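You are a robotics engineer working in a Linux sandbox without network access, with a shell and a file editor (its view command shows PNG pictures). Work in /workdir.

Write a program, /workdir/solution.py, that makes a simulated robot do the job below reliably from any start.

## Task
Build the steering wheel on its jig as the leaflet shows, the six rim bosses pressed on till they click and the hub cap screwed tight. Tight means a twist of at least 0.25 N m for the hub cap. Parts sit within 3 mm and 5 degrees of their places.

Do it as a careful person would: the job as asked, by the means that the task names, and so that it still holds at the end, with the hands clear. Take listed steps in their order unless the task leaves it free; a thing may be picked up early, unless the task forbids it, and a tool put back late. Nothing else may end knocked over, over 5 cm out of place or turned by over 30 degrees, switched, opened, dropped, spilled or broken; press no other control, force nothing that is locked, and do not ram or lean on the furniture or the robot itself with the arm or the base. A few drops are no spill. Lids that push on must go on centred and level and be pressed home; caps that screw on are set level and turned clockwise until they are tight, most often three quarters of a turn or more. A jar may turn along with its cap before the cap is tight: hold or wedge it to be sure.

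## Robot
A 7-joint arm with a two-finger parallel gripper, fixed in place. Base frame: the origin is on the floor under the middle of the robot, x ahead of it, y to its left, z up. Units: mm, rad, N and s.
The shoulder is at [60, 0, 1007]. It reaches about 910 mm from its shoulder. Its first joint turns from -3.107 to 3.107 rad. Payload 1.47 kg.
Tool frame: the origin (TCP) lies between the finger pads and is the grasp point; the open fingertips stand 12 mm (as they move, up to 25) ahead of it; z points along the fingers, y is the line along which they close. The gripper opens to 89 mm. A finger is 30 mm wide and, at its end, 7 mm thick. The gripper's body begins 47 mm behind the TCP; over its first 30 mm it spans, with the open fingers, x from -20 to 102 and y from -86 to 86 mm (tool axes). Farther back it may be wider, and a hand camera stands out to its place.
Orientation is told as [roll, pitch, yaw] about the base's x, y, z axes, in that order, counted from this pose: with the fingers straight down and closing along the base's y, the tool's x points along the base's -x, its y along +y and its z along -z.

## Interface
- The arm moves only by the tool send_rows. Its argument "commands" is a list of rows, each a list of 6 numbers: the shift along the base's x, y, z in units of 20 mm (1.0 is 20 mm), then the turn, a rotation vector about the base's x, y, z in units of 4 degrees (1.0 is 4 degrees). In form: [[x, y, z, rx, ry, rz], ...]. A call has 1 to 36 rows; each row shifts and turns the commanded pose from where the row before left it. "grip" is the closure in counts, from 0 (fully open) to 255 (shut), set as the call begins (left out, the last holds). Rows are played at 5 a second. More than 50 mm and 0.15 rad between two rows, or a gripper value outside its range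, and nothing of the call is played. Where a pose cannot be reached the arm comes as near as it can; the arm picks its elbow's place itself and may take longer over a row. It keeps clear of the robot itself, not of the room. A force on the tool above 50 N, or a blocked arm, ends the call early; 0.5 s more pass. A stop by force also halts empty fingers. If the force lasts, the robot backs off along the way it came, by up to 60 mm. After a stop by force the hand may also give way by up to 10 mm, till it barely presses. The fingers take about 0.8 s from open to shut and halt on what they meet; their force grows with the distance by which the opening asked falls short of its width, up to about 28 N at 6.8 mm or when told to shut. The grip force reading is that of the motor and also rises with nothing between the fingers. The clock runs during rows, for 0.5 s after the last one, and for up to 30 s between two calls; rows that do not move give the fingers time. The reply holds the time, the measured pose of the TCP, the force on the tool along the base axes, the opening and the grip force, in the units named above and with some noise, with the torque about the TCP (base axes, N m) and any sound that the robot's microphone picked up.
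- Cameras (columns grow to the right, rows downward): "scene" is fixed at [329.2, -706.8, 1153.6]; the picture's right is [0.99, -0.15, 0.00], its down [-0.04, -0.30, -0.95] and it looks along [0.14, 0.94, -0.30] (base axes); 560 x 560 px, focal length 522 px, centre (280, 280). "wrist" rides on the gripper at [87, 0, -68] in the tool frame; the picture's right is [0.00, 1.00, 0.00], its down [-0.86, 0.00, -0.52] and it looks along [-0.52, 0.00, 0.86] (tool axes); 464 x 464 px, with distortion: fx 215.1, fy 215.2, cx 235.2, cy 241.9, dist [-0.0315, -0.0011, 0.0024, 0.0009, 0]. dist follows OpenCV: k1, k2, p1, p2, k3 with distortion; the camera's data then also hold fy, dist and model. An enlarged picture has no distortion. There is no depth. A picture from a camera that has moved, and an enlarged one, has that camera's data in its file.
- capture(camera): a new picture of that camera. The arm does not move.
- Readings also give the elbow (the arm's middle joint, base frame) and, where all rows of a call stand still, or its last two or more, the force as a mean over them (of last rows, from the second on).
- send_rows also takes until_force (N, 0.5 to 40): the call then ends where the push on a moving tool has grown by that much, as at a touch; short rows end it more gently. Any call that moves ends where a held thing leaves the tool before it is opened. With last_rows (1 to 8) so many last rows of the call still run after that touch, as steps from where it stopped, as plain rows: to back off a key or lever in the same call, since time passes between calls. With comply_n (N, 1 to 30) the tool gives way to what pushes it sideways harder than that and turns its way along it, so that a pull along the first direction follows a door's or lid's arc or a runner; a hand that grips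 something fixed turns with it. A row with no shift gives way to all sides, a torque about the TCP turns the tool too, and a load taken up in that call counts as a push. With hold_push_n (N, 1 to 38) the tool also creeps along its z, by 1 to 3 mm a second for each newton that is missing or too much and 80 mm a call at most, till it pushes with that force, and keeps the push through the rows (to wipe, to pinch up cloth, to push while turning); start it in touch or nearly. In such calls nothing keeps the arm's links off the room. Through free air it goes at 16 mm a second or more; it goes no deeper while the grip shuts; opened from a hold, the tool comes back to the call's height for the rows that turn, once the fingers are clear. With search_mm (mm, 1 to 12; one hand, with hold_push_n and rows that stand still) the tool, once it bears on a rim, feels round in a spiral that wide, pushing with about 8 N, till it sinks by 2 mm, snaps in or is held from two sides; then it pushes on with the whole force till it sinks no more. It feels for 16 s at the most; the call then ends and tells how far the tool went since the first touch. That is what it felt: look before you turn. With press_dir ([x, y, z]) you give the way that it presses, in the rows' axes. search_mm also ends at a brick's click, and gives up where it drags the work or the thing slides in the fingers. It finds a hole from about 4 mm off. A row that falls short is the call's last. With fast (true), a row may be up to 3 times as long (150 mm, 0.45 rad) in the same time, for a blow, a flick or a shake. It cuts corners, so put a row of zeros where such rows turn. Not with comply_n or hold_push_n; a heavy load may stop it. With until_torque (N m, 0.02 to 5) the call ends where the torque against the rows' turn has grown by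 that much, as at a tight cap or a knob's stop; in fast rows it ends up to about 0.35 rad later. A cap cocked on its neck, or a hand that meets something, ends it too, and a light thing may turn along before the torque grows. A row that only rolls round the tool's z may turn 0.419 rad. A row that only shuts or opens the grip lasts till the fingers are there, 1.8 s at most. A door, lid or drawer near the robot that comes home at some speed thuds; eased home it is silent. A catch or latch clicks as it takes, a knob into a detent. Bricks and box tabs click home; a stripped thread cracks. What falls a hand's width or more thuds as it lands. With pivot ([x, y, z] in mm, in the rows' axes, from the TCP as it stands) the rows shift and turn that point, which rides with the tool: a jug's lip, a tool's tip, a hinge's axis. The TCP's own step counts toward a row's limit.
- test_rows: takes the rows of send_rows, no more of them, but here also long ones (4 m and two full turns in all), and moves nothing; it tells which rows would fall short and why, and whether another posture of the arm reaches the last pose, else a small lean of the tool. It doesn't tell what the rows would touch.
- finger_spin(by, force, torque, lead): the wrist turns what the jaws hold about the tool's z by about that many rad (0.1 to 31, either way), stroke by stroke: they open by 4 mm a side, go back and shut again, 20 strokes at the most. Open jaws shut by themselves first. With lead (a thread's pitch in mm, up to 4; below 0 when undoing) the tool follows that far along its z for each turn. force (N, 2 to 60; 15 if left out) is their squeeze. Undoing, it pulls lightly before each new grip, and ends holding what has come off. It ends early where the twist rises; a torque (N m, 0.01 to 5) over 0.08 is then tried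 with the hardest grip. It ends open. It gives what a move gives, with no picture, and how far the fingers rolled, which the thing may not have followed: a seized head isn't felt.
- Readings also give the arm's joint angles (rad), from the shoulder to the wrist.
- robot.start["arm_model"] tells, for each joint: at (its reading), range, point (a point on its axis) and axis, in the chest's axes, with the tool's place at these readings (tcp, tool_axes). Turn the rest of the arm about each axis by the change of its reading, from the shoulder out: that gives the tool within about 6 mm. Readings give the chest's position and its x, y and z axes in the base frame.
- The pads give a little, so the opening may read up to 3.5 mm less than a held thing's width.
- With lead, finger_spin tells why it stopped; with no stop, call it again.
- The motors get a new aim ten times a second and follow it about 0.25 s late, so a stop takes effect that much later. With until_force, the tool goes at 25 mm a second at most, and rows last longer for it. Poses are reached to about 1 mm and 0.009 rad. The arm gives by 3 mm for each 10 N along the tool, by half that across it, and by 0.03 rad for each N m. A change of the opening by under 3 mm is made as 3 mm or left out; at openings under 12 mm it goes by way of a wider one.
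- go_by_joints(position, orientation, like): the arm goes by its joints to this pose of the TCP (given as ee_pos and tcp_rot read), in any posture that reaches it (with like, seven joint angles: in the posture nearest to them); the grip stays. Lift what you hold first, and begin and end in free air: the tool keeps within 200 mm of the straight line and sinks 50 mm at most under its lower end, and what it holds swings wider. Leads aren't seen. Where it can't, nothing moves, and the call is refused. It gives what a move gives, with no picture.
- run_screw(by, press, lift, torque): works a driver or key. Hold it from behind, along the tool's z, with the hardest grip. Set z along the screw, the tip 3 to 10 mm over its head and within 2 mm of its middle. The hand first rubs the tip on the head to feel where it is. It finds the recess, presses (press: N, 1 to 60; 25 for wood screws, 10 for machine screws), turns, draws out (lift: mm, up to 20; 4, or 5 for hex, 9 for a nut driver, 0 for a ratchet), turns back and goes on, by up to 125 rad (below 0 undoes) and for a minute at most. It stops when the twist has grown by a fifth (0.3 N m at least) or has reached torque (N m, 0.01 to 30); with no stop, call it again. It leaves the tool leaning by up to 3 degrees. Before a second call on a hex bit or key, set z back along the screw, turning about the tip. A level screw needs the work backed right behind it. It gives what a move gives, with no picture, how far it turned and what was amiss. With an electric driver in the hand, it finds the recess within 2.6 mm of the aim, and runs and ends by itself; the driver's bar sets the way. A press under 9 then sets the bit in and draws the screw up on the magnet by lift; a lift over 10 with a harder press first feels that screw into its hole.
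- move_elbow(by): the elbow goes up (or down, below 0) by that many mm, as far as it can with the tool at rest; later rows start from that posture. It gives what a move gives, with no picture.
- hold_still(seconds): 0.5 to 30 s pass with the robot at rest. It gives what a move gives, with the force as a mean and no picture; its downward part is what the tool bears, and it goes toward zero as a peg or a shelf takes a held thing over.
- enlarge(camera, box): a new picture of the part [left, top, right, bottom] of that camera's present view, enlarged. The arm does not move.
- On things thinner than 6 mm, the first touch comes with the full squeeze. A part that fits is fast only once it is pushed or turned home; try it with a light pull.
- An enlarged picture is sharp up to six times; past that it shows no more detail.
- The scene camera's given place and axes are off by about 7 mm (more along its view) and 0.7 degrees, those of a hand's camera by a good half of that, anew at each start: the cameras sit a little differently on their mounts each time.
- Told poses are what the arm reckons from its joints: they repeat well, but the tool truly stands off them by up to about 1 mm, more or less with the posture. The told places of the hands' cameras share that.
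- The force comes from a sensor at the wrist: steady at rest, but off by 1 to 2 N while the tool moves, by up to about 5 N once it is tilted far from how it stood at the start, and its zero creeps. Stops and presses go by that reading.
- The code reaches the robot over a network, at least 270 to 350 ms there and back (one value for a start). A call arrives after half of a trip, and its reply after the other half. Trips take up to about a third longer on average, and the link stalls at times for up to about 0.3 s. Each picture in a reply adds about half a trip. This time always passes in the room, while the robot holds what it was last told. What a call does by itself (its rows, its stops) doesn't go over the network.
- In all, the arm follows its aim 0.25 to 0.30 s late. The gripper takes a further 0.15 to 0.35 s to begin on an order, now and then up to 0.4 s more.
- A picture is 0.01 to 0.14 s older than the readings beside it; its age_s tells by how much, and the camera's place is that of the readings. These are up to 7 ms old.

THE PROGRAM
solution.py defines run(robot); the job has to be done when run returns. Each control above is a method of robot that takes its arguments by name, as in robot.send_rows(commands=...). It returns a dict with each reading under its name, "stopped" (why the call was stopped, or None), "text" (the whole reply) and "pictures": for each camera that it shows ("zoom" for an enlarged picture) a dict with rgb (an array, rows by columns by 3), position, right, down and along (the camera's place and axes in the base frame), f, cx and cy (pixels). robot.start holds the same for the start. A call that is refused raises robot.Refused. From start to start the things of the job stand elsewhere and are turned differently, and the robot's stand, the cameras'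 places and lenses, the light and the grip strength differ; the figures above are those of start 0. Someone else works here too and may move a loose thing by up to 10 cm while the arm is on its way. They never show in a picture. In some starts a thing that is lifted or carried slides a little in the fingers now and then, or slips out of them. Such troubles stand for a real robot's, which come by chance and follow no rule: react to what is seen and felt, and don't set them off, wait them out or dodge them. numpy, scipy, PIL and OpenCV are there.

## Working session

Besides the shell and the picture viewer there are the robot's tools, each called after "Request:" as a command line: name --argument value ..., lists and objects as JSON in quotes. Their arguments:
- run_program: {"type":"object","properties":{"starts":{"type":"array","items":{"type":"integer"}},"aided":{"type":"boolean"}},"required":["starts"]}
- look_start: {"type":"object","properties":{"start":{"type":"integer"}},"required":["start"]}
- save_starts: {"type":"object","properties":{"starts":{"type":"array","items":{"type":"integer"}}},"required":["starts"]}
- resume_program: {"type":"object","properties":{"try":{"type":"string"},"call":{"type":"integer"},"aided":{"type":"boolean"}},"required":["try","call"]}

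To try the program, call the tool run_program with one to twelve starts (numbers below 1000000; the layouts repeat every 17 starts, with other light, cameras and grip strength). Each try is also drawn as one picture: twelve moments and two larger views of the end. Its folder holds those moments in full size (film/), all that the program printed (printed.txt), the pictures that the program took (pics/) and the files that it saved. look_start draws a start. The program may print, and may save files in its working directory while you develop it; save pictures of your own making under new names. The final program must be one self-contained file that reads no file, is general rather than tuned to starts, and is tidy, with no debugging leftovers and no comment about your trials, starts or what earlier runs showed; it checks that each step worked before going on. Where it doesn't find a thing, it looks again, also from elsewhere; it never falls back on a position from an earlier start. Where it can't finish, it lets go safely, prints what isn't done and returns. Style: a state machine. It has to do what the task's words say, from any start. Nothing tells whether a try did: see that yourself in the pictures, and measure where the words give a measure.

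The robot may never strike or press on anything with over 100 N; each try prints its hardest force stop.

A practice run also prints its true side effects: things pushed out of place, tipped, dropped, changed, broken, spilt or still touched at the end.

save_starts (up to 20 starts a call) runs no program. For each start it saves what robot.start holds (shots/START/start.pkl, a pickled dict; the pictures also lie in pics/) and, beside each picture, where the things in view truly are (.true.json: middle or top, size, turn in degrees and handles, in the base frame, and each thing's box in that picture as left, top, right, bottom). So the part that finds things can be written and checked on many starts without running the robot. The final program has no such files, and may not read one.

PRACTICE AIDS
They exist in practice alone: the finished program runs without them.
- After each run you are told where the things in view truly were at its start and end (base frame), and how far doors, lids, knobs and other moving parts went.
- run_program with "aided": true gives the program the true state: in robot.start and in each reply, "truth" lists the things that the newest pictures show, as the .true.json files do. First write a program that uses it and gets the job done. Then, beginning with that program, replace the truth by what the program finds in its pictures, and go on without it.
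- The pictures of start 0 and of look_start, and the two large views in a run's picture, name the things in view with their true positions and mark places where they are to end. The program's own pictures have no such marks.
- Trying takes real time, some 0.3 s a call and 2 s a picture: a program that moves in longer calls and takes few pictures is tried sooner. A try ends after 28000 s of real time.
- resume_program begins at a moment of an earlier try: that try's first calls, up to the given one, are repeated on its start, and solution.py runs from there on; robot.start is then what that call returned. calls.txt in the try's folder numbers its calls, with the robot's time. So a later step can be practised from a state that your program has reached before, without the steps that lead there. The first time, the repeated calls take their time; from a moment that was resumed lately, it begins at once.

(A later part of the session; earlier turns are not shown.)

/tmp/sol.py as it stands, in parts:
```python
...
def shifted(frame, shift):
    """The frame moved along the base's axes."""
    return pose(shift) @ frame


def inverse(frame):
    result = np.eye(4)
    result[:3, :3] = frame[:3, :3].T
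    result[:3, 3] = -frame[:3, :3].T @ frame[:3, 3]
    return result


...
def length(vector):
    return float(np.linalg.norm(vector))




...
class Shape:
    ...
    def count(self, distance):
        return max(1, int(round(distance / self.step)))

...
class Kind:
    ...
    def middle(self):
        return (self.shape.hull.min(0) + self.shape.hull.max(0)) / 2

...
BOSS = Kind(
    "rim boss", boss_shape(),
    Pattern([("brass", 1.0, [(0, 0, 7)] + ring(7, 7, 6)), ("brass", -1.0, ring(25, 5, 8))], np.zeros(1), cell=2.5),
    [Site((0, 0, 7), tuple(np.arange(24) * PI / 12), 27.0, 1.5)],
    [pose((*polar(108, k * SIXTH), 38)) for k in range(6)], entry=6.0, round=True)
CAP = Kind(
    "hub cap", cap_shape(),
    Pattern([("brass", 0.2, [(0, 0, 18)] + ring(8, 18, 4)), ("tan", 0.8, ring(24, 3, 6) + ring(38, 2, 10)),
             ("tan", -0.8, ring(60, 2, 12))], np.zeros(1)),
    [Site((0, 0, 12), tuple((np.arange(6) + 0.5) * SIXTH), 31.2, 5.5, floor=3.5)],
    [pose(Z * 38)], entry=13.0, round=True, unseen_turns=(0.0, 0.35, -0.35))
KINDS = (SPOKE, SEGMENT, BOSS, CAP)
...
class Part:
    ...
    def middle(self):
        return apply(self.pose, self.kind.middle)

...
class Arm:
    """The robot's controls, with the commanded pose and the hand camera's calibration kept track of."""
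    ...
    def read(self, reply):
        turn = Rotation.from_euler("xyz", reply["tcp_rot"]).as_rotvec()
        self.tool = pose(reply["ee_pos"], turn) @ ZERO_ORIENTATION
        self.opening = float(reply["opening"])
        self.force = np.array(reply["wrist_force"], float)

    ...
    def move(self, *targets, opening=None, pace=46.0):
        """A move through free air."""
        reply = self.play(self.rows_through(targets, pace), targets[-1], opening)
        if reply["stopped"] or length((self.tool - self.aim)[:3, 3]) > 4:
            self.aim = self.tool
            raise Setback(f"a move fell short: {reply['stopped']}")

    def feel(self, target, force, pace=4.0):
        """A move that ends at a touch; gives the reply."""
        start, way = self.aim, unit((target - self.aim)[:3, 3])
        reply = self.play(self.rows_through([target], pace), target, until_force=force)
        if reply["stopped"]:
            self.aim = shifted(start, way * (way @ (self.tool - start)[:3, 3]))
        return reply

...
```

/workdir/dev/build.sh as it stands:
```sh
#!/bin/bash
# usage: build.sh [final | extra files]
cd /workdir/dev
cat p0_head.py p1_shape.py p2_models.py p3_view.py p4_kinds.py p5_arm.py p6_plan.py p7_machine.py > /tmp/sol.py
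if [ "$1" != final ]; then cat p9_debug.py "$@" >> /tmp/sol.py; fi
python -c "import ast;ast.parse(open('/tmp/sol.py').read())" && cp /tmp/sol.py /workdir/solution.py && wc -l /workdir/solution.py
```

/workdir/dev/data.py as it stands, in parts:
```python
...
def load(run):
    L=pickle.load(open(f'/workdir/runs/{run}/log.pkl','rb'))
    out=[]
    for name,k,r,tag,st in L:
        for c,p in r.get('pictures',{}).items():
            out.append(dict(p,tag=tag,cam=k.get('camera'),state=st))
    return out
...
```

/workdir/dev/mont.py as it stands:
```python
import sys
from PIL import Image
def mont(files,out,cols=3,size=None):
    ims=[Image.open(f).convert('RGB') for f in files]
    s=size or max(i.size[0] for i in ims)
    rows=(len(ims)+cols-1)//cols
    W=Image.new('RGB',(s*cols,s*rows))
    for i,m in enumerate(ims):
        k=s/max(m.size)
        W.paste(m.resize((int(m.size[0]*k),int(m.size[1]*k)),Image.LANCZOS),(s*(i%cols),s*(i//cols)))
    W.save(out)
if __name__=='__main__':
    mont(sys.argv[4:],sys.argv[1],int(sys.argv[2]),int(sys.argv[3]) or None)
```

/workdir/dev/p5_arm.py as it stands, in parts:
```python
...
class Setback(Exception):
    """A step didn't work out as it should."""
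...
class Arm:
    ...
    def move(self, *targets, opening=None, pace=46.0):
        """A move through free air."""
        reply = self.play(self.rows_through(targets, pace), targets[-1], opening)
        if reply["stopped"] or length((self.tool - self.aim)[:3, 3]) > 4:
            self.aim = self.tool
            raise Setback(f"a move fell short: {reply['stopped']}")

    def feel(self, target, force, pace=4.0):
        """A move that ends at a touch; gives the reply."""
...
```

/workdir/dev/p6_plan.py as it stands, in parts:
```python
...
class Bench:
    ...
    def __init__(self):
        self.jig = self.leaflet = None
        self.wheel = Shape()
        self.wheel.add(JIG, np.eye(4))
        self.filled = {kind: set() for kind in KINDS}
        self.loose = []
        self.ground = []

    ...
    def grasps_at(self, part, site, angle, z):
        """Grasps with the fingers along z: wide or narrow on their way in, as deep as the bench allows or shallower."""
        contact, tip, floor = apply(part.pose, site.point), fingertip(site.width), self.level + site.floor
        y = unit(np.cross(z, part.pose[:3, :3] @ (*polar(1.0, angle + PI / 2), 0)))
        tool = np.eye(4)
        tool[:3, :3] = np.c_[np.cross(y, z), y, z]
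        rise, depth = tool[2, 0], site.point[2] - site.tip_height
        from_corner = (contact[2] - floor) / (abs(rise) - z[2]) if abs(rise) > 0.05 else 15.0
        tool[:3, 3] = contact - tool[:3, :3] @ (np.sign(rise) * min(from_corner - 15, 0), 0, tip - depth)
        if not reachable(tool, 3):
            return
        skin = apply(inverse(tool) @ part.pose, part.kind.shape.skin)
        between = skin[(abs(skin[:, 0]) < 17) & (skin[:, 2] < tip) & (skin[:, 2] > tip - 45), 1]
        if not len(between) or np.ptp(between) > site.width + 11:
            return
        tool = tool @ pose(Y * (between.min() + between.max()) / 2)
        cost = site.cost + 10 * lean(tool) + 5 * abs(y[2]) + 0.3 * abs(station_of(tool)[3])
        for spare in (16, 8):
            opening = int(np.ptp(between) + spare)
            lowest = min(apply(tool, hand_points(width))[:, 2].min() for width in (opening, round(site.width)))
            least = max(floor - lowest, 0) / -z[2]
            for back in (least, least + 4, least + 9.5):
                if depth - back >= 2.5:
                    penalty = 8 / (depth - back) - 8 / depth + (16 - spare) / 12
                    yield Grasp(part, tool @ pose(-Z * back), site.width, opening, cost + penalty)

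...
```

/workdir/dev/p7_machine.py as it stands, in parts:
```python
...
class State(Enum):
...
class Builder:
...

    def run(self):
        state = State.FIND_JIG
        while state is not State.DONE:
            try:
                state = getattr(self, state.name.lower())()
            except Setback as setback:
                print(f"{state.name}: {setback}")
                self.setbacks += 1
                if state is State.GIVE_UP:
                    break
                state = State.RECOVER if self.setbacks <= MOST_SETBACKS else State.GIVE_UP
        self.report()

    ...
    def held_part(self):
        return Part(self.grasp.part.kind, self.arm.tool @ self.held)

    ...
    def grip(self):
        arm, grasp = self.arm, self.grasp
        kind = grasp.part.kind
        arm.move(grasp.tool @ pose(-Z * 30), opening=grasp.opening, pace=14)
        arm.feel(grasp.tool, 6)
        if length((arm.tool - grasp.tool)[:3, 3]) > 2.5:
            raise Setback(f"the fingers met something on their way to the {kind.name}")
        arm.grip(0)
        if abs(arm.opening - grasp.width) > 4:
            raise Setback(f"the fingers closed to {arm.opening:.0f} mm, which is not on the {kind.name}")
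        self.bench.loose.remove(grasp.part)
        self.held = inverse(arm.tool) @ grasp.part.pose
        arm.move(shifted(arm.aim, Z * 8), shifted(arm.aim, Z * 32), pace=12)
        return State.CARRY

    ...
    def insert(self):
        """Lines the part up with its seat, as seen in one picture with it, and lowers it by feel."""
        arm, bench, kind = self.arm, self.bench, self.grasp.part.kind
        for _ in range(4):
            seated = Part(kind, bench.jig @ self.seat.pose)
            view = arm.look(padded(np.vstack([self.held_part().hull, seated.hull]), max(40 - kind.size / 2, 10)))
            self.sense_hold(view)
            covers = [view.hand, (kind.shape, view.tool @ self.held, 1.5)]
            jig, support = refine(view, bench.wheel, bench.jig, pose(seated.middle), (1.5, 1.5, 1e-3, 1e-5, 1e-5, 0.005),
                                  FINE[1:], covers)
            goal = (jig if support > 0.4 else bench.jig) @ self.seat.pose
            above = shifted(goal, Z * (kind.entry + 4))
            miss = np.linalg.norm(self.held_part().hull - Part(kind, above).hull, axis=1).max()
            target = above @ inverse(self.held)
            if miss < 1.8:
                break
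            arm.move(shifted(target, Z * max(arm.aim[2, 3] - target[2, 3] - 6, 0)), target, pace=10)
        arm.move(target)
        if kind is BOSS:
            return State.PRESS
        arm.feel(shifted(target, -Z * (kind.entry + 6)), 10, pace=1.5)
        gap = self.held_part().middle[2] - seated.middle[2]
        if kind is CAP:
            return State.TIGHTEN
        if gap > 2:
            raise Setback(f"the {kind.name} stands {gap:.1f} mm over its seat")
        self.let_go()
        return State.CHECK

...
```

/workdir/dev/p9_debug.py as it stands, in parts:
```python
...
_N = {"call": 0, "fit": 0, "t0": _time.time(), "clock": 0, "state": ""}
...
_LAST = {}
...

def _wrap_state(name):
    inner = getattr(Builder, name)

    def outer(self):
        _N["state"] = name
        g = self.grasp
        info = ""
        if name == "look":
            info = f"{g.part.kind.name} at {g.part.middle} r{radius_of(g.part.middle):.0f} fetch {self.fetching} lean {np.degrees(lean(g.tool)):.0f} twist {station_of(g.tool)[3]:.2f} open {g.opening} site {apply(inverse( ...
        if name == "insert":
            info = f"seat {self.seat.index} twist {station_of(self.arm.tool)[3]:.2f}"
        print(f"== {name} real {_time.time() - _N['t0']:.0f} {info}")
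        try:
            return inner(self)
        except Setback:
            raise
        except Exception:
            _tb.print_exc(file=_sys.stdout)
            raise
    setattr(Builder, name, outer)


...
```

```bash
cd /workdir; grep -v "^   fit.*sup 0.[0-5]" runs/010_start0/printed.txt | cut -c1-220 | sed -n '1,200p' | grep -E "==|insert|TOUCH|until_force': 10|wheel|err" | head -120; cd runs/010_start0; python ../../dev/mont.py /tmp/m.png 2 600 fit0100.jpg fit0101.jpg fit0102.jpg fit0103.jpg
```

```text
== find_jig real 0 
== calibrate real 5 
      err [-0.26 -0.18 -0.1 ] [ 0.14 -0.21 -0.02]
      err [-0.58 -0.21 -0.4 ] [-0.25 -0.14  0.09]
      err [-0.05 -0.29 -0.5 ] [ 0.    0.   -0.14]
      err [ 0.35  0.21 -0.1 ] [-0.04 -0.11 -0.2 ]
      err [ 0.48  0.21 -0.3 ] [-0.05 -0.12 -0.2 ]
      err [ 0.11 -0.03 -0.23] [-0.14 -0.18 -0.14]
      err [-0.09  0.17  0.07] [-0.23 -0.11 -0.37]
   #16 t37 send_ 21 {'until_force': 5} p[276.3 275.7 776.1] F[0.1 0.2 0.2] Mz-0.01 op0.0 q7 -0.005 stopped in row 12: TOUCH
      err [-0.12 -0.33  0.43] [-0.23  0.34 -0.49]
== survey real 36 
      err [ 0.05 -0.04  0.33] [-0.11  0.23 -0.23]
      err [-0.6   0.35 -0.17] [-0.09  0.13 -0.11]
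      err [-0.74 -0.25 -0.27] [ 0.02 -0.1  -0.03]
      err [-0.36 -0.22 -0.37] [ 0.02 -0.05 -0.21]
== choose real 85 
== look real 85 spoke at [127.6  432.49 752.87] r438 fetch False lean 0 twist 0.51 open 32 site [68.5  0.   3. ]
      err [-0.54 -0.17 -0.62] [0.11 0.04 0.05]
== grip real 89 
      err [ 0.13 -0.16 -0.22] [ 0.11  0.04 -0.14]
      err [-0.17 -0.56 -0.42] [ 0.11  0.04 -0.14]
== carry real 96 
      err [ 0.5  -0.23 -0.17] [-0.21 -0.07 -0.11]
== insert real 100 seat 2 twist 0.38
   fit67 wheel sup 0.88 n581 d[ 0.4  -0.32 -0.  ] r[ 0. -0.  0.] at[347.   345.91 739.87]
      err [-0.19 -0.24 -0.3 ] [-0.09  0.03 -0.15]
   fit69 wheel sup 0.90 n594 d[ 0.24 -0.27 -0.  ] r[ 0.   -0.    0.02] at[346.87 345.95 739.87]
      err [ 0.12 -0.12 -0.03] [-0.39  0.22 -0.2 ]
   #72 t102 send_ 13 {'until_force': 10} p[364.1 413.  785.1] F[-1.9 -1.8  6. ] Mz0.01 op16.8 q7 -0.632 
      err [ 0.1   0.22 -0.83] [-0.11  0.14 -0.08]
== check real 112 
== choose real 114 
== look real 114 spoke at [230.41 599.04 752.87] r623 fetch False lean 0 twist -0.42 open 32 site [68.5 -0.   3. ]
      err [ 0.91  0.   -1.12] [-0.22  0.19 -0.13]
== grip real 118 
      err [ 0.58  0.07 -0.52] [ 0.06  0.25 -0.03]
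      err [-0.72 -0.23 -1.32] [ 0.06  0.25 -0.03]
== carry real 125 
      err [-0.14 -0.55 -1.23] [-0.2   0.03 -0.17]
== insert real 129 seat 5 twist 0.52
   fit74 wheel sup 0.95 n432 d[-0.48  0.26 -0.  ] r[0.   0.   0.03] at[346.08 346.5  739.87]
      err [-0.22 -0.82 -1.71] [-0.1   0.14 -0.15]
   fit76 wheel sup 0.96 n291 d[-0.38  0.3   0.  ] r[0.   0.   0.02] at[346.19 346.53 739.87]
      err [-0.4  -0.33 -1.21] [-0.22 -0.01 -0.1 ]
   fit78 wheel sup 0.94 n289 d[-0.4   0.34 -0.  ] r[0.   0.   0.01] at[346.18 346.57 739.87]
      err [-0.31 -0.38 -1.16] [-0.18 -0.15 -0.07]
   #91 t133 send_ 13 {'until_force': 10} p[329.1 281.  784.4] F[-0.4 -0.4  0.4] Mz-0.02 op16.8 q7 -0.63 stopped in row 13: TOUCH
      err [0.17 0.06 0.31] [-0.1  -0.29 -0.07]
== check real 144 
== choose real 146 
== look real 147 spoke at [172.28 640.26 752.87] r650 fetch False lean 0 twist -0.59 open 32 site [68.5 -0.   3. ]
      err [-0.64  0.19 -0.52] [-0.16  0.16  0.17]
== grip real 150 
      err [-0.11 -0.55  0.18] [-0.16  0.16  0.06]
      err [-0.51  0.05 -0.32] [-0.16  0.16  0.06]
== carry real 157 
      err [-0.38 -0.5  -0.49] [-0.23  0.11  0.01]
== insert real 162 seat 4 twist -0.70
   fit83 wheel sup 0.92 n589 d[0.17 0.56 0.  ] r[0.   0.   0.06] at[346.75 346.89 739.87]
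      err [ 0.12 -0.77 -1.19] [0.05 0.08 0.  ]
   fit85 wheel sup 0.97 n385 d[0.06 0.49 0.  ] r[ 0.   -0.    0.05] at[346.64 346.8  739.87]
      err [ 0.32 -0.33 -0.67] [-0.25 -0.09  0.12]
   #108 t163 send_ 13 {'until_force': 10} p[281.3 328.4 785.6] F[-0.1  0.1 -0.9] Mz0.0 op16.8 q7 0.524 stopped in row 13: TOUCH
      err [ 0.19 -0.36 -0.2 ] [-0.25 -0.09  0.12]
== check real 174 
== choose real 176 
== look real 176 spoke at [ 28.41 524.03 752.87] r525 fetch False lean 0 twist 2.35 open 32 site [68.5 -0.   3. ]
      err [0.29 0.25 0.88] [ 0.01 -0.32 -0.02]
== grip real 182 
      err [-0.03 -0.1   0.68] [ 0.05 -0.28 -0.07]
      err [ 0.57 -0.2   0.48] [ 0.05 -0.28 -0.07]
== carry real 189 
      err [0.2  0.03 0.47] [ 0.14  0.13 -0.08]
== insert real 199 seat 1 twist -0.52
   fit90 wheel sup 0.76 n943 d[ 0.3  -0.36 -0.  ] r[ 0.   -0.   -0.14] at[346.84 346.09 739.87]
      err [ 0.64 -0.05  0.52] [-0.22  0.09  0.13]
   fit92 wheel sup 0.72 n869 d[ 0.3  -0.09  0.  ] r[-0.    0.   -0.02] at[346.9  346.16 739.87]
      err [ 0.53 -0.27  0.63] [-0.02  0.05  0.07]
   fit94 wheel sup 0.71 n879 d[ 0.3  -0.14  0.  ] r[-0.    0.   -0.02] at[346.9  346.12 739.87]
      err [ 0.53 -0.3   0.61] [-0.02  0.1   0.04]
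   fit96 wheel sup 0.70 n872 d[ 0.32 -0.13  0.  ] r[-0.    0.   -0.02] at[346.92 346.12 739.87]
      err [ 0.49 -0.27  0.61] [0.03 0.08 0.12]
      err [ 0.49 -0.27  0.61] [0.03 0.08 0.12]
   #130 t204 send_ 13 {'until_force': 10} p[411.8 364.  786.7] F[-4.  -1.4  4.5] Mz-0.02 op16.8 q7 0.044 
      err [0.12 0.32 0.41] [ 0.06 -0.03  0.12]
== check real 222 
== choose real 225 
== look real 225 spoke at [-30.59 702.77 752.87] r709 fetch False lean 5 twist 0.84 open 34 site [61.45  0.59  3.42]
      err [-0.3  -0.09  0.22] [-0.11  0.1   0.12]
== grip real 230 
```

View /tmp/m.png

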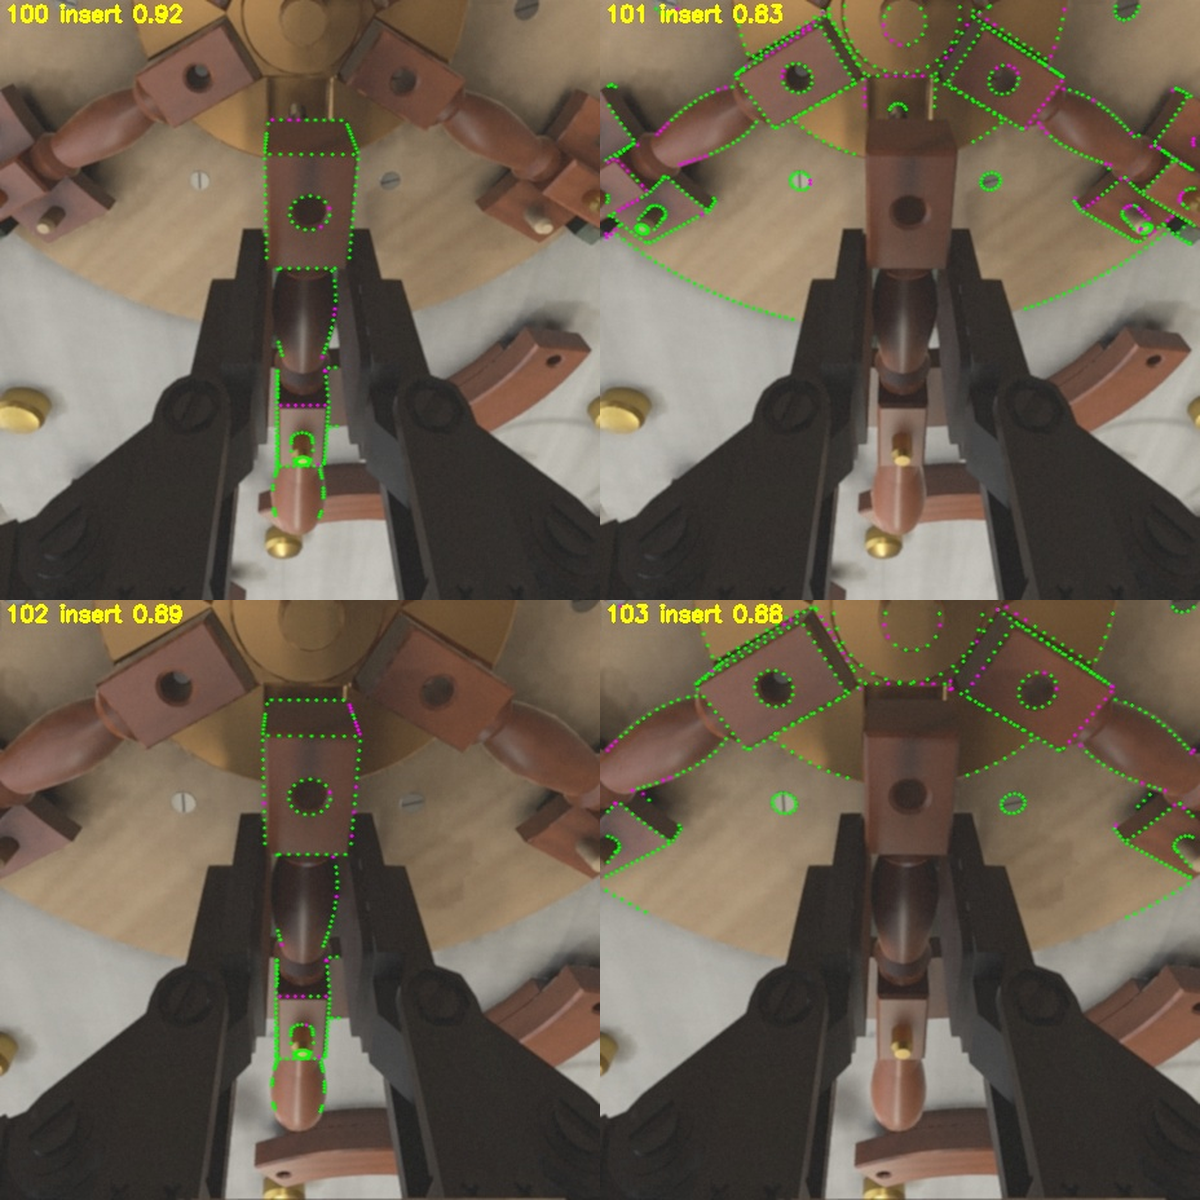

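```bash
cd /workdir; tail -5 runs/010_start0/calls.txt | cut -c1-600; ls runs/010_start0/pics | tail -3; cat > /tmp/t.py <<'E'
import sys,json,glob; sys.path.insert(0,'/workdir/dev')
for f in ('p0_head','p1_shape','p2_models','p3_view','p4_kinds','p5_arm','p6_plan'): exec(open(f'/workdir/dev/{f}.py').read())
import pickle
np.set_printoptions(suppress=True,precision=2)
s=pickle.load(open('/workdir/shots/0/start.pkl','rb'))
class R: start=s
A=Arm(R)
j=json.load(open(sorted(glob.glob('/workdir/runs/010_start0/pics/*.json'))[-1])); print(j)
E
python /tmp/t.py
```

```text
143 229.6 s enlarge
144 231.4 s send_rows
145 231.7 s enlarge
146 233.1 s send_rows
147 235.8 s send_rows
171_zoom.png
173_zoom.json
173_zoom.png
{'position': [332.5, 358.2, 877.1], 'right': [0.6958, 0.7181, 0.0144], 'down': [0.6337, -0.6232, 0.4583], 'along': [0.3381, -0.3098, -0.8887], 'f': 344.9, 'cx': 227.0, 'cy': 121.4, 'age_s': 0.028}
```

```bash
cd /workdir; cat > solution.py <<'E'
import numpy as np
def show(n,r):
    print(n, r['text'].replace('\n',' | ')[:900])
def run(robot):
    print(list(robot.start.keys()), list(robot.start.get('pictures',{}).keys()))
    show('rest',robot.hold_still(seconds=1))
    show('down',robot.send_rows(commands=[[0,0,-0.15,0,0,0],[0]*6,[0]*6,[0]*6]))
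    show('rest',robot.hold_still(seconds=1))
    robot.enlarge(camera='wrist',box=[150,150,330,330])
    robot.enlarge(camera='scene',box=[150,230,290,370])
    show('search',robot.send_rows(commands=[[0]*6]*5,hold_push_n=10,search_mm=3,press_dir=[0,0,-1]))
    show('rest',robot.hold_still(seconds=1))
    robot.enlarge(camera='wrist',box=[150,150,330,330])
E
```

```text
(no output)
```

Request:
resume_program --try "010_start0" --call 147

```text
start 0: the program ran to its end; ended at 263 s after 8 calls; force stops 0; side effects: wheel spoke is still touched; picture: runs/011_start0/film.png
truly, at the start (base frame, mm): wheel spoke middle [128.0, 434.0, 753.0], turned 108.0 degrees; wheel spoke middle [29.0, 527.0, 753.0], turned -134.0 degrees; wheel spoke middle [-30.0, 705.0, 753.0], turned -33.0 degrees; wheel spoke middle [232.0, 601.0, 753.0], turned -131.0 degrees; wheel spoke middle [174.0, 643.0, 753.0], turned -135.0 degrees; wheel spoke middle [76.0, 789.0, 753.0], turned -178.0 degrees; rim segment middle [582.0, -10.0, 750.0], turned -41.0 degrees; rim segment middle [549.0, 286.0, 750.0], turned 6.0 degrees; rim segment middle [497.0, 58.0, 750.0], turned 87.0 degrees; rim segment middle [574.0, 169.0, 750.0], turned 140.0 degrees; rim segment middle [773.0, 235.0, 750.0], turned -114.0 degrees; rim segment middle [719.0, -83.0, 750.0], turned 135.0 degrees; rim boss middle [596.0, 93.0, 746.0], turned 96.0 degrees; rim boss middle [391.0, 97.0, 746.0], turned 121.0 degrees; rim boss middle [723.0, 115.0, 746.0], turned 141.0 degrees; rim boss middle [634.0, 247.0, 746.0], turned 88.0 degrees
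truly, at the end (base frame, mm): wheel spoke middle [372.0, 439.0, 771.0], turned 75.0 degrees; wheel spoke middle [439.0, 371.0, 771.0], turned 15.0 degrees; wheel spoke middle [413.0, 279.0, 771.0], turned -45.0 degrees; wheel spoke middle [322.0, 255.0, 771.0], turned -105.0 degrees; wheel spoke middle [255.0, 322.0, 771.0], turned -165.0 degrees; wheel spoke middle [76.0, 789.0, 753.0], turned -178.0 degrees; rim segment middle [582.0, -10.0, 750.0], turned -41.0 degrees; rim segment middle [549.0, 286.0, 750.0], turned 6.0 degrees; rim segment middle [497.0, 58.0, 750.0], turned 87.0 degrees; rim segment middle [574.0, 169.0, 750.0], turned 140.0 degrees; rim segment middle [773.0, 235.0, 750.0], turned -114.0 degrees; rim segment middle [719.0, -83.0, 750.0], turned 135.0 degrees; rim boss middle [596.0, 93.0, 746.0], turned 96.0 degrees; rim boss middle [391.0, 97.0, 746.0], turned 121.0 degrees; rim boss middle [723.0, 115.0, 746.0], turned 141.0 degrees; rim boss middle [634.0, 247.0, 746.0], turned 88.0 degrees
ent', 'opening', 'finger_force', 'joint angles', 'elbow', "joints allow a turn about the tool's z of", 'chest position', 'chest axes', 'stopped in row 9', 'pictures', 'arm_model'] []
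rest clock: 237.6 | ee_pos: [391.0, 302.1, 796.7] | tcp_rot: [0.007, 0.068, -0.768] | wrist_force: [0.1, -0.4, -0.5] | mean force: [0.16, -0.34, -0.77] | moment: [0.03, 0.06, 0.0] | opening: 18.1 | finger_force: 27.9 | joint angles: [1.354, 0.272, -0.632, 2.311, 0.389, 0.642, -1.948] | elbow: [115.9, 110.0, 1278.0] | chest position: [0.0, 0.1, 1007.0] | chest axes: [[1.0, 0.0, 0.0], [0.0, 1.0, 0.0], [0.0, 0.0, 1.0]]
down clock: 239.4 | ee_pos: [390.9, 302.0, 793.4] | tcp_rot: [0.007, 0.068, -0.768] | wrist_force: [0.1, -0.1, -1.1] | mean force: [0.12, -0.01, -1.12] | moment: [0.03, 0.03, -0.01] | opening: 18.1 | finger_force: 27.8 | joint angles: [1.351, 0.281, -0.625, 2.313, 0.398, 0.635, -1.957] | elbow: [116.9, 112.1, 1277.1] | joints allow a turn about the tool's z of: [5.411, -1.222] | chest position: [0.0, 0.1, 1007.0] | chest axes: [[1.0, 0.0, 0.0], [0.0, 1.0, 0.0], [0.0, 0.0, 1.0]]
rest clock: 241.2 | ee_pos: [390.9, 302.0, 793.4] | tcp_rot: [0.007, 0.068, -0.768] | wrist_force: [0.2, -0.1, -1.1] | mean force: [0.15, -0.03, -1.11] | moment: [0.02, 0.04, -0.01] | opening: 18.1 | finger_force: 27.8 | joint angles: [1.351, 0.281, -0.625, 2.313, 0.398, 0.635, -1.957] | elbow: [116.9, 112.1, 1277.1] | chest position: [0.0, 0.1, 1007.0] | chest axes: [[1.0, 0.0, 0.0], [0.0, 1.0, 0.0], [0.0, 0.0, 1.0]]
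search clock: 260.3 | ee_pos: [390.1, 301.5, 785.2] | tcp_rot: [-0.002, 0.078, -0.806] | wrist_force: [-1.5, -0.1, 8.9] | mean force: [0.41, -0.97, 6.38] | moment: [0.2, 0.18, 0.23] | opening: 18.1 | finger_force: 27.9 | joint angles: [1.278, 0.295, -0.555, 2.309, 0.405, 0.623, -1.927] | elbow: [123.1, 114.0, 1274.1] | joints allow a turn about the tool's z of: [5.411, -1.222] | the tool went since the first touch: [-1.2, 0.2, -0.9] | chest position: [-0.2, 0.0, 1007.0] | chest axes: [[1.0, 0.0, 0.0002], [0.0, 1.0, 0.0001], [-0.0002, -0.0001, 1.0]]
rest clock: 262.2 | ee_pos: [390.2, 301.6, 785.2] | tcp_rot: [-0.002, 0.078, -0.808] | wrist_force: [-2.1, -0.6, 9.4] | mean force: [-1.71, -0.28, 8.96] | moment: [0.29, 0.14, 0.12] | opening: 18.1 | finger_force: 27.9 | joint angles: [1.278, 0.295, -0.555, 2.309, 0.405, 0.623, -1.925] | elbow: [123.1, 114.0, 1274.1] | chest position: [-0.1, 0.0, 1007.0] | chest axes: [[1.0, 0.0, 0.0002], [0.0, 1.0, 0.0001], [-0.0002, -0.0001, 1.0]]
```

```bash
cd /workdir/dev; cat > ed.py <<'E'
def sub(f,a,b):
    f='/workdir/dev/'+f; s=open(f).read(); assert s.count(a)==1,(f,a,s.count(a)); open(f,'w').write(s.replace(a,b))
E
python - <<'E'
from ed import sub
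sub('p6_plan.py','if abs(rise) > 0.05 else 15.0','if abs(rise) > 0.19 else 15.0')
sub('p7_machine.py','''            miss = np.linalg.norm(self.held_part().hull - Part(kind, above).hull, axis=1).max()
            target = above @ inverse(self.held)
            if miss < 1.8:
                break
            arm.move(shifted(target, Z * max(arm.aim[2, 3] - target[2, 3] - 6, 0)), target, pace=10)
        arm.move(target)
        if kind is BOSS:
            return State.PRESS
        arm.feel(shifted(target, -Z * (kind.entry + 6)), 10, pace=1.5)
        gap = self.held_part().middle[2] - seated.middle[2]
''','''            miss = np.linalg.norm((self.held_part().hull - Part(kind, above).hull) * (1, 1, 0.4), axis=1).max()
            target = above @ inverse(self.held) @ inverse(arm.tool) @ arm.aim
            arm.move(shifted(target, Z * max(arm.aim[2, 3] - target[2, 3] - 6, 0)), target, pace=10)
            if miss < 1.5:
                break
        if kind is BOSS:
            return State.PRESS
        for _ in range(4):
            before = arm.tool[2, 3]
            touched = arm.feel(shifted(target, -Z * (kind.entry + 7)), 10, pace=1.5)["stopped"]
            gap = self.held_part().middle[2] - seated.middle[2]
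            if not touched or gap < 1 or before - arm.tool[2, 3] < 0.7 or kind is CAP:
                break
''')
sub('p9_debug.py','''        print(f"== {name} real''','''        if name in ("choose", "grip", "carry", "insert", "press", "tighten", "park", "recover", "check"):
            _save(self, name)
        print(f"== {name} real''')
sub('p9_debug.py','''def _wrap_state(name):''','''class _P(_pickle.Pickler):
    def persistent_id(self, o):
        if isinstance(o, Kind):
            return ("kind", KINDS.index(o))
        if o is _LAST.get("robot"):
            return ("robot", 0)
        if isinstance(o, type) and o.__name__ in ("Part", "Grasp", "Seat", "Bench", "Arm", "View", "Shape", "Site"):
            return ("class", o.__name__)
        if isinstance(o, State):
            return ("state", o.name)

    def reducer_override(self, o):
        if type(o).__name__ in ("Part", "Grasp", "Seat", "Bench", "Arm", "View", "Shape", "Site"):
            return object.__new__, (type(o),), o.__dict__
        return NotImplemented


class _U(_pickle.Unpickler):
    def persistent_load(self, p):
        return {"kind": lambda: KINDS[p[1]], "robot": lambda: _LAST["robot"], "class": lambda: globals()[p[1]], "state": lambda: State[p[1]]}[p[0]]()


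def _save(self, name):
    import gzip
    _LAST["robot"] = self.arm.robot
    lens = self.arm.lens
    lens.rgb, lens.smooth = np.zeros_like(lens.rgb), None
    lens.__dict__.pop("classes", None)
    with gzip.open(f"ck{_N['call']:04d}_{name}.pk", "wb", 1) as f:
        _P(f).dump((self.__dict__, _N["call"], _N["fit"]))


def _resume(robot, path):
    import gzip
    _LAST["robot"] = robot
    b = Builder.__new__(Builder)
    try:
        b.__init__(type("R", (), {"start": _pickle.load(open("/workdir/shots/0/start.pkl", "rb"))}))
    except Exception:
        _tb.print_exc(file=_sys.stdout)
    d, _N["call"], _N["fit"] = _U(gzip.open(path)).load()
    for key in ("arm", "bench"):
        for a, v in getattr(b, key).__dict__.items():
            d[key].__dict__.setdefault(a, v)
    b.__dict__.update(d)
    return b, State[path.split("_")[-1][:-3].upper()]


def _wrap_state(name):''')
sub('p7_machine.py','''    def run(self):
        state = State.FIND_JIG
''','''    def run(self, state=State.FIND_JIG):
''')
E
cat > resume.sh <<'E'
#!/bin/bash
# usage: resume.sh run_folder call [extra]
f=$(ls /workdir/runs/$1*/ck$(printf %04d $2)_*.pk | tail -1); echo $f
cat > /tmp/x_resume.py <<F


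def run(robot):
    b, state = _resume(robot, "$f")
    b.run(state)
F
shift; shift; /workdir/dev/build.sh /tmp/x_resume.py "$@"
E
chmod +x resume.sh; ./build.sh
```

```text
1482 /workdir/solution.py
```

Request:
run_program --starts '[0]'

```text
start 0: the program ran to its end; ended at 395 s after 228 calls; force stops 0; side effects: none; picture: runs/012_start0/film.png
truly, at the start (base frame, mm): wheel spoke middle [128.0, 434.0, 753.0], turned 108.0 degrees; wheel spoke middle [29.0, 527.0, 753.0], turned -134.0 degrees; wheel spoke middle [-30.0, 705.0, 753.0], turned -33.0 degrees; wheel spoke middle [232.0, 601.0, 753.0], turned -131.0 degrees; wheel spoke middle [174.0, 643.0, 753.0], turned -135.0 degrees; wheel spoke middle [76.0, 789.0, 753.0], turned -178.0 degrees; rim segment middle [582.0, -10.0, 750.0], turned -41.0 degrees; rim segment middle [549.0, 286.0, 750.0], turned 6.0 degrees; rim segment middle [497.0, 58.0, 750.0], turned 87.0 degrees; rim segment middle [574.0, 169.0, 750.0], turned 140.0 degrees; rim segment middle [773.0, 235.0, 750.0], turned -114.0 degrees; rim segment middle [719.0, -83.0, 750.0], turned 135.0 degrees; rim boss middle [596.0, 93.0, 746.0], turned 96.0 degrees; rim boss middle [391.0, 97.0, 746.0], turned 121.0 degrees; rim boss middle [723.0, 115.0, 746.0], turned 141.0 degrees; rim boss middle [634.0, 247.0, 746.0], turned 88.0 degrees
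truly, at the end (base frame, mm): wheel spoke middle [371.0, 438.0, 771.0], turned 75.0 degrees; wheel spoke middle [439.0, 371.0, 771.0], turned 15.0 degrees; wheel spoke middle [414.0, 280.0, 771.0], turned -45.0 degrees; wheel spoke middle [322.0, 255.0, 771.0], turned -105.0 degrees; wheel spoke middle [255.0, 322.0, 771.0], turned -165.0 degrees; wheel spoke middle [279.0, 414.0, 771.0], turned 135.0 degrees; rim segment middle [374.0, 247.0, 768.0], turned -75.0 degrees; rim segment middle [549.0, 286.0, 750.0], turned 6.0 degrees; rim segment middle [247.0, 374.0, 768.0], turned 165.0 degrees; rim segment middle [320.0, 446.0, 768.0], turned 105.0 degrees; rim segment middle [773.0, 235.0, 750.0], turned -114.0 degrees; rim segment middle [719.0, -83.0, 750.0], turned 135.0 degrees; rim boss middle [596.0, 93.0, 746.0], turned 96.0 degrees; rim boss middle [391.0, 97.0, 746.0], turned 121.0 degrees; rim boss middle [723.0, 115.0, 746.0], turned 141.0 degrees; rim boss middle [634.0, 247.0, 746.0], turned 88.0 degrees
.3] F[ 0.5  0.3 -0.9] Mz-0.01 op29.3 q7 -0.848 
      err [ 0.   -0.31 -2.24] [-0.13  0.11 -0.07]
== carry real 379 
   fit130 segment sup 0.90 n230 d[-0.8   0.06  0.28] r[-0.14  0.25 -0.49] at[654.82 103.3  771.92]
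   #215 t372 send_ 11 {} p[318.5 449.5 824.2] F[-0.2  0.1 -0.9] Mz0.0 op29.3 q7 0.524 
      err [-0.4   0.08 -2.38] [ 0.12  0.13 -0.01]
== insert real 385 seat 2 twist -0.79
   fit131 segment sup 0.94 n229 d[-0.09  0.08  0.17] r[-0.07 -0.1  -0.09] at[348.08 346.04 796.94]
   fit132 wheel sup 0.83 n706 d[1.63 0.27 0.  ] r[-0.   -0.   -0.15] at[347.94 346.37 739.87]
   #217 t374 send_ 3 {} p[319.8 449.6 799.7] F[ 0.2  0.  -0.7] Mz-0.01 op29.3 q7 0.496 
      err [ 0.8  -0.28 -2.61] [0.17 0.36 0.19]
   fit133 segment sup 0.95 n229 d[ 0.06 -0.09 -0.06] r[0.27 0.02 0.02] at[348.56 346.36 772.52]
   fit134 wheel sup 0.88 n441 d[ 1.7   0.08 -0.  ] r[ 0.   -0.   -0.09] at[348.11 346.22 739.87]
   #219 t376 send_ 2 {} p[318.5 449.9 799.8] F[ 0.1  0.6 -0.8] Mz0.0 op29.3 q7 0.518 
      err [-0.13 -0.05 -2.17] [-0.11  0.14 -0.2 ]
   #220 t380 send_ 13 {'until_force': 10} p[319.1 450.6 784.4] F[-0.9 -0.6  4.9] Mz-0.02 op29.3 q7 0.483 
   #221 t382 send_ 1 {'grip': 131} p[319.  450.4 784.5] F[ 0.2  0.2 -0.8] Mz-0.01 op43.5 q7 0.487 
   #222 t383 send_ 3 {} p[318.2 450.3 851.8] F[ 0.4  0.1 -1.3] Mz-0.01 op43.5 q7 0.574 
      err [-0.34 -0.05 -2.16] [-0.11  0.14 -0.15]
== check real 403 
   #223 t385 send_ 1 {'grip': 1} p[318.6 450.5 851.8] F[ 0.6  0.  -0.9] Mz0.0 op88.8 q7 0.574 
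   fit135 segment sup 0.84 n327 d[1.31 0.83 0.42] r[ 0.65 -0.05 -0.35] at[347.28 346.96 757.18]
== choose real 405 
== look real 405 rim segment at [550.23 287.04 749.87] r568 fetch False lean 0 twist 1.16 open 45 site [107.25   0.     4.  ]
   #225 t389 send_ 13 {'grip': 1} p[555.  287.1 836.4] F[ 0.   0.4 -0.8] Mz-0.01 op88.8 q7 -1.356 
      err [ 1.02 -0.37 -2.14] [-0.1  -0.13 -0.07]
   fit136 segment sup 0.88 n333 d[-1.26 -0.85 -0.  ] r[ 0.    0.   -0.01] at[446.15 274.53 739.87]
== grip real 409 
   #227 t392 send_ 3 {'grip': 126} p[552.6 286.9 796.1] F[ 0.3 -0.1 -0.9] Mz0.0 op44.8 q7 -1.375 
      err [-0.12  0.28 -2.44] [-0.18  0.09 -0.07]
   #228 t395 send_ 8 {'until_force': 6} p[552.9 287.  765.8] F[ 0.2  0.2 -1.1] Mz-0.01 op44.8 q7 -1.389 
GRIP: the fingers met something on their way to the rim segment
== recover real 412 
== give_up real 412 
spoke: done
rim segment: NOT DONE, 3 of 6 not fitted
rim boss: NOT DONE, 6 of 6 not fitted
hub cap: NOT DONE, 1 of 1 not fitted
```

```bash
cd /workdir/dev; python - <<'E'
from ed import sub
sub('p5_arm.py','''            raise Setback(f"a move fell short: {reply['stopped']}")
''','''            raise Setback(f"a move fell short: {reply['stopped']}")
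        self.aim = shifted(self.aim, 0.4 * (self.tool - self.aim)[:3, 3])
''')
sub('p7_machine.py','target = above @ inverse(self.held) @ inverse(arm.tool) @ arm.aim','target = above @ inverse(self.held)')
sub('p7_machine.py','''        arm.feel(grasp.tool, 6)
        if length((arm.tool - grasp.tool)[:3, 3]) > 2.5:''','''        if arm.feel(grasp.tool, 6)["stopped"] and length((arm.tool - grasp.tool)[:3, 3]) > 2.5:''')
E
ls ../runs/012_start0/*.pk | tail -4; du -sh ../runs/012_start0; ./resume.sh 012 224; grep -E "err" ../runs/012_start0/printed.txt | awk '{print}' | cut -c1-40 | tr -d '[]' | awk '{printf "%s,%s,%s  ", $2,$3,$4}'
```

```text
../runs/012_start0/ck0222_check.pk
../runs/012_start0/ck0224_choose.pk
../runs/012_start0/ck0226_grip.pk
../runs/012_start0/ck0228_recover.pk
40M	../runs/012_start0
/workdir/runs/012_start0/ck0224_choose.pk
1487 /workdir/solution.py
-0.26,-0.18,-0.1  0.42,0.19,-0.2  0.15,-0.09,-0.6  0.15,-0.79,-0.2  0.08,0.01,-0.3  -0.42,0.19,-0.23  -0.22,0.49,-0.63  -0.32,-0.13,0.63  -0.15,0.26,-0.17  -0.41,0.16,0.03  -0.14,-0.05,0.23  0.04,-0.62,0.03  -0.36,0.24,-0.62  0.06,-0.34,-0.22  -0.24,-0.74,-0.62  -0.19,-0.42,-0.38  -0.15,-0.1,-1.09  0.11,0.33,-0.84  -0.12,-0.33,-0.34  -1.02,-0.46,-1.12  0.07,0.07,-0.02  -0.13,-0.43,-0.42  -0.69,-0.09,-0.71  -0.52,-0.57,-0.62  0.36,-0.68,-0.71  0.15,-0.,0.  -0.31,-0.11,-0.72  -0.29,0.15,-0.22  0.01,-0.45,-1.12  -0.08,-0.48,-0.07  -0.46,-0.47,-0.37  0.27,-0.7,-0.1  -0.38,-0.32,0.2  -0.03,-0.45,0.38  0.03,-0.15,0.78  -0.07,-0.35,0.78  0.,-0.48,0.78  -0.49,-0.17,0.56  -0.28,-0.65,0.8  0.04,-1.01,1.71  -0.35,-1.21,-0.05  -0.02,-1.15,0.6  -0.21,-1.54,0.28  -0.48,-1.54,1.32  -0.71,-1.33,1.08  -0.44,-0.65,1.57  -1.13,-1.44,-0.35  -1.18,-0.71,0.89  -1.,-1.02,0.24  0.12,-1.38,0.63  0.27,-1.59,0.76  -0.44,-1.,0.61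  0.04,-1.58,1.69  0.45,-1.05,1.48  0.75,-0.55,1.98  0.45,-0.55,1.48  0.5,-1.13,1.32  0.2,-0.64,0.61  -0.1,-1.05,0.58  0.4,-1.43,1.58  0.44,-0.53,1.86  0.14,-0.76,1.66  0.44,-0.96,0.76  0.4,-0.69,0.95  0.29,-0.94,0.89  0.58,-0.33,1.35  0.14,-1.23,-0.5  -0.17,-0.8,-0.14  0.24,-0.25,0.16  0.54,-0.55,-0.44  -0.54,-0.21,-0.79  0.64,-0.58,-0.82  0.44,-0.76,-1.18  0.01,-0.39,-1.18  0.4,-0.45,-1.64  0.3,-0.51,-1.34  0.,-0.31,-2.24  -0.4,0.08,-2.38  0.8,-0.28,-2.61  -0.13,-0.05,-2.17  -0.34,-0.05,-2.16  1.02,-0.37,-2.14  -0.12,0.28,-2.44  
```

Request:
resume_program --try "012_start0" --call 224

```text
start 0: the program ran to its end; ended at 483 s after 54 calls; force stops 0; side effects: wheel felloe is still touched; picture: runs/013_start0/film.png
truly, at the start (base frame, mm): wheel spoke middle [128.0, 434.0, 753.0], turned 108.0 degrees; wheel spoke middle [29.0, 527.0, 753.0], turned -134.0 degrees; wheel spoke middle [-30.0, 705.0, 753.0], turned -33.0 degrees; wheel spoke middle [232.0, 601.0, 753.0], turned -131.0 degrees; wheel spoke middle [174.0, 643.0, 753.0], turned -135.0 degrees; wheel spoke middle [76.0, 789.0, 753.0], turned -178.0 degrees; rim segment middle [582.0, -10.0, 750.0], turned -41.0 degrees; rim segment middle [549.0, 286.0, 750.0], turned 6.0 degrees; rim segment middle [497.0, 58.0, 750.0], turned 87.0 degrees; rim segment middle [574.0, 169.0, 750.0], turned 140.0 degrees; rim segment middle [773.0, 235.0, 750.0], turned -114.0 degrees; rim segment middle [719.0, -83.0, 750.0], turned 135.0 degrees; rim boss middle [596.0, 93.0, 746.0], turned 96.0 degrees; rim boss middle [391.0, 97.0, 746.0], turned 121.0 degrees; rim boss middle [723.0, 115.0, 746.0], turned 141.0 degrees; rim boss middle [634.0, 247.0, 746.0], turned 88.0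 degrees
truly, at the end (base frame, mm): wheel spoke middle [371.0, 438.0, 771.0], turned 75.0 degrees; wheel spoke middle [439.0, 371.0, 771.0], turned 15.0 degrees; wheel spoke middle [414.0, 279.0, 771.0], turned -45.0 degrees; wheel spoke middle [322.0, 255.0, 771.0], turned -105.0 degrees; wheel spoke middle [255.0, 322.0, 771.0], turned -165.0 degrees; wheel spoke middle [279.0, 414.0, 771.0], turned 135.0 degrees; rim segment middle [374.0, 247.0, 768.0], turned -75.0 degrees; rim segment middle [447.0, 320.0, 768.0], turned -15.0 degrees; rim segment middle [247.0, 374.0, 768.0], turned 165.0 degrees; rim segment middle [320.0, 447.0, 768.0], turned 105.0 degrees; rim segment middle [423.0, 418.0, 779.0], turned 44.0 degrees; rim segment middle [275.0, 274.0, 768.0], turned -135.0 degrees; rim boss middle [596.0, 93.0, 746.0], turned 96.0 degrees; rim boss middle [391.0, 97.0, 746.0], turned 121.0 degrees; rim boss middle [723.0, 115.0, 746.0], turned 141.0 degrees; rim boss middle [634.0, 247.0, 746.0], turned 88.0 degrees
03 
      err [ 0.16  0.47 -0.37] [ 0.22  0.13 -0.04]
   #264 t460 send_ 8 {'until_force': 6} p[769.3 229.  768.6] F[-0.2  0.7 -0.6] Mz-0.03 op46.3 q7 0.51 
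   #265 t462 send_ 1 {'grip': 254} p[769.6 229.5 770.2] F[0.2 0.6 1.3] Mz-0.01 op30.0 q7 0.51 
   #266 t463 send_ 4 {} p[768.9 229.4 801.1] F[-0.3  0.6 -1.1] Mz-0.02 op30.0 q7 0.517 
      err [-0.3  -0.47 -0.23] [ 0.22  0.13 -0.04]
== carry real 461 
   fit153 segment sup 0.94 n245 d[-0.93 -0.16 -0.08] r[1.77 0.25 0.27] at[814.49 330.02 774.57]
   #268 t469 send_ 23 {} p[422.8 423.3 829.9] F[ 0.6 -0.3 -1.3] Mz-0.01 op30.0 q7 -1.674 
      err [-0.21 -0.47 -0.22] [-0.26  0.17 -0.16]
== insert real 472 seat 1 twist 1.50
   fit154 segment sup 0.87 n244 d[-0.05  0.05  0.07] r[ 0.46 -0.16 -0.07] at[346.66 345.87 800.86]
   fit155 wheel sup 0.78 n799 d[ 0.75 -0.63  0.  ] r[-0.    0.    0.06] at[347.4  345.48 739.87]
   #270 t472 send_ 4 {} p[424.  423.8 803.5] F[ 0.1 -0.4 -1.6] Mz-0.02 op30.0 q7 -1.684 
      err [0.13 0.29 0.09] [-0.2  -0.26 -0.17]
   fit156 segment sup 0.94 n244 d[ 0.15  0.06 -0.3 ] r[-0.71  0.18 -0.1 ] at[347.73 346.8  772.13]
   fit157 wheel sup 0.82 n543 d[ 0.54 -0.9   0.  ] r[-0.    0.    0.04] at[347.16 345.23 739.87]
   #272 t474 send_ 2 {} p[422.9 423.4 802.4] F[-0.1  0.  -1.8] Mz-0.01 op30.0 q7 -1.684 
      err [-0.48  0.18 -0.38] [-0.05  0.01 -0.18]
   fit158 segment sup 0.89 n247 d[ 2.17 -0.37 -1.33] r[ 0.14  0.25 -0.5 ] at[345.62 346.67 774.28]
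   fit159 wheel sup 0.83 n525 d[ 0.57 -0.91  0.  ] r[-0.    0.    0.06] at[347.22 345.19 739.87]
   #274 t476 send_ 2 {} p[425.  421.6 801.5] F[ 0.1 -0.3 -1.7] Mz-0.01 op30.0 q7 -1.676 
      err [-0.15 -0.15  0.01] [ 0.09 -0.29 -0.16]
   fit160 segment sup 0.80 n245 d[ 1.54 -0.2  -0.52] r[ 0.4  -0.32  0.18] at[345.58 346.89 774.04]
   fit161 wheel sup 0.84 n536 d[ 0.41 -0.93  0.  ] r[-0.    0.    0.05] at[347.05 345.18 739.87]
   #276 t478 send_ 2 {} p[426.6 420.6 800.6] F[ 0.  -0.1 -1.3] Mz0.0 op30.0 q7 -1.679 
      err [ 0.22 -0.09 -0.11] [-0.48 -0.11 -0.25]
   #277 t480 send_ 12 {'until_force': 10} p[427.2 421.1 798.4] F[-0.5 -0.4 -0.9] Mz-0.02 op29.5 q7 -1.679 stopped in row 7: TOUCH
   #278 t482 send_ 11 {'until_force': 10} p[426.7 421.  798.4] F[ 0.2  0.1 -1. ] Mz-0.01 op29.5 q7 -1.679 stopped in row 6: TOUCH
INSERT: the rim segment stands 12.6 mm over its seat
== recover real 503 
== give_up real 503 
spoke: done
rim segment: NOT DONE, 1 of 6 not fitted
rim boss: NOT DONE, 6 of 6 not fitted
hub cap: NOT DONE, 1 of 1 not fitted
```

```bash
cd /workdir/runs/013_start0; python ../../dev/mont.py /tmp/m.png 2 650 fit0154.jpg fit0156.jpg fit0158.jpg fit0160.jpg
```

```text
(no output)
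```

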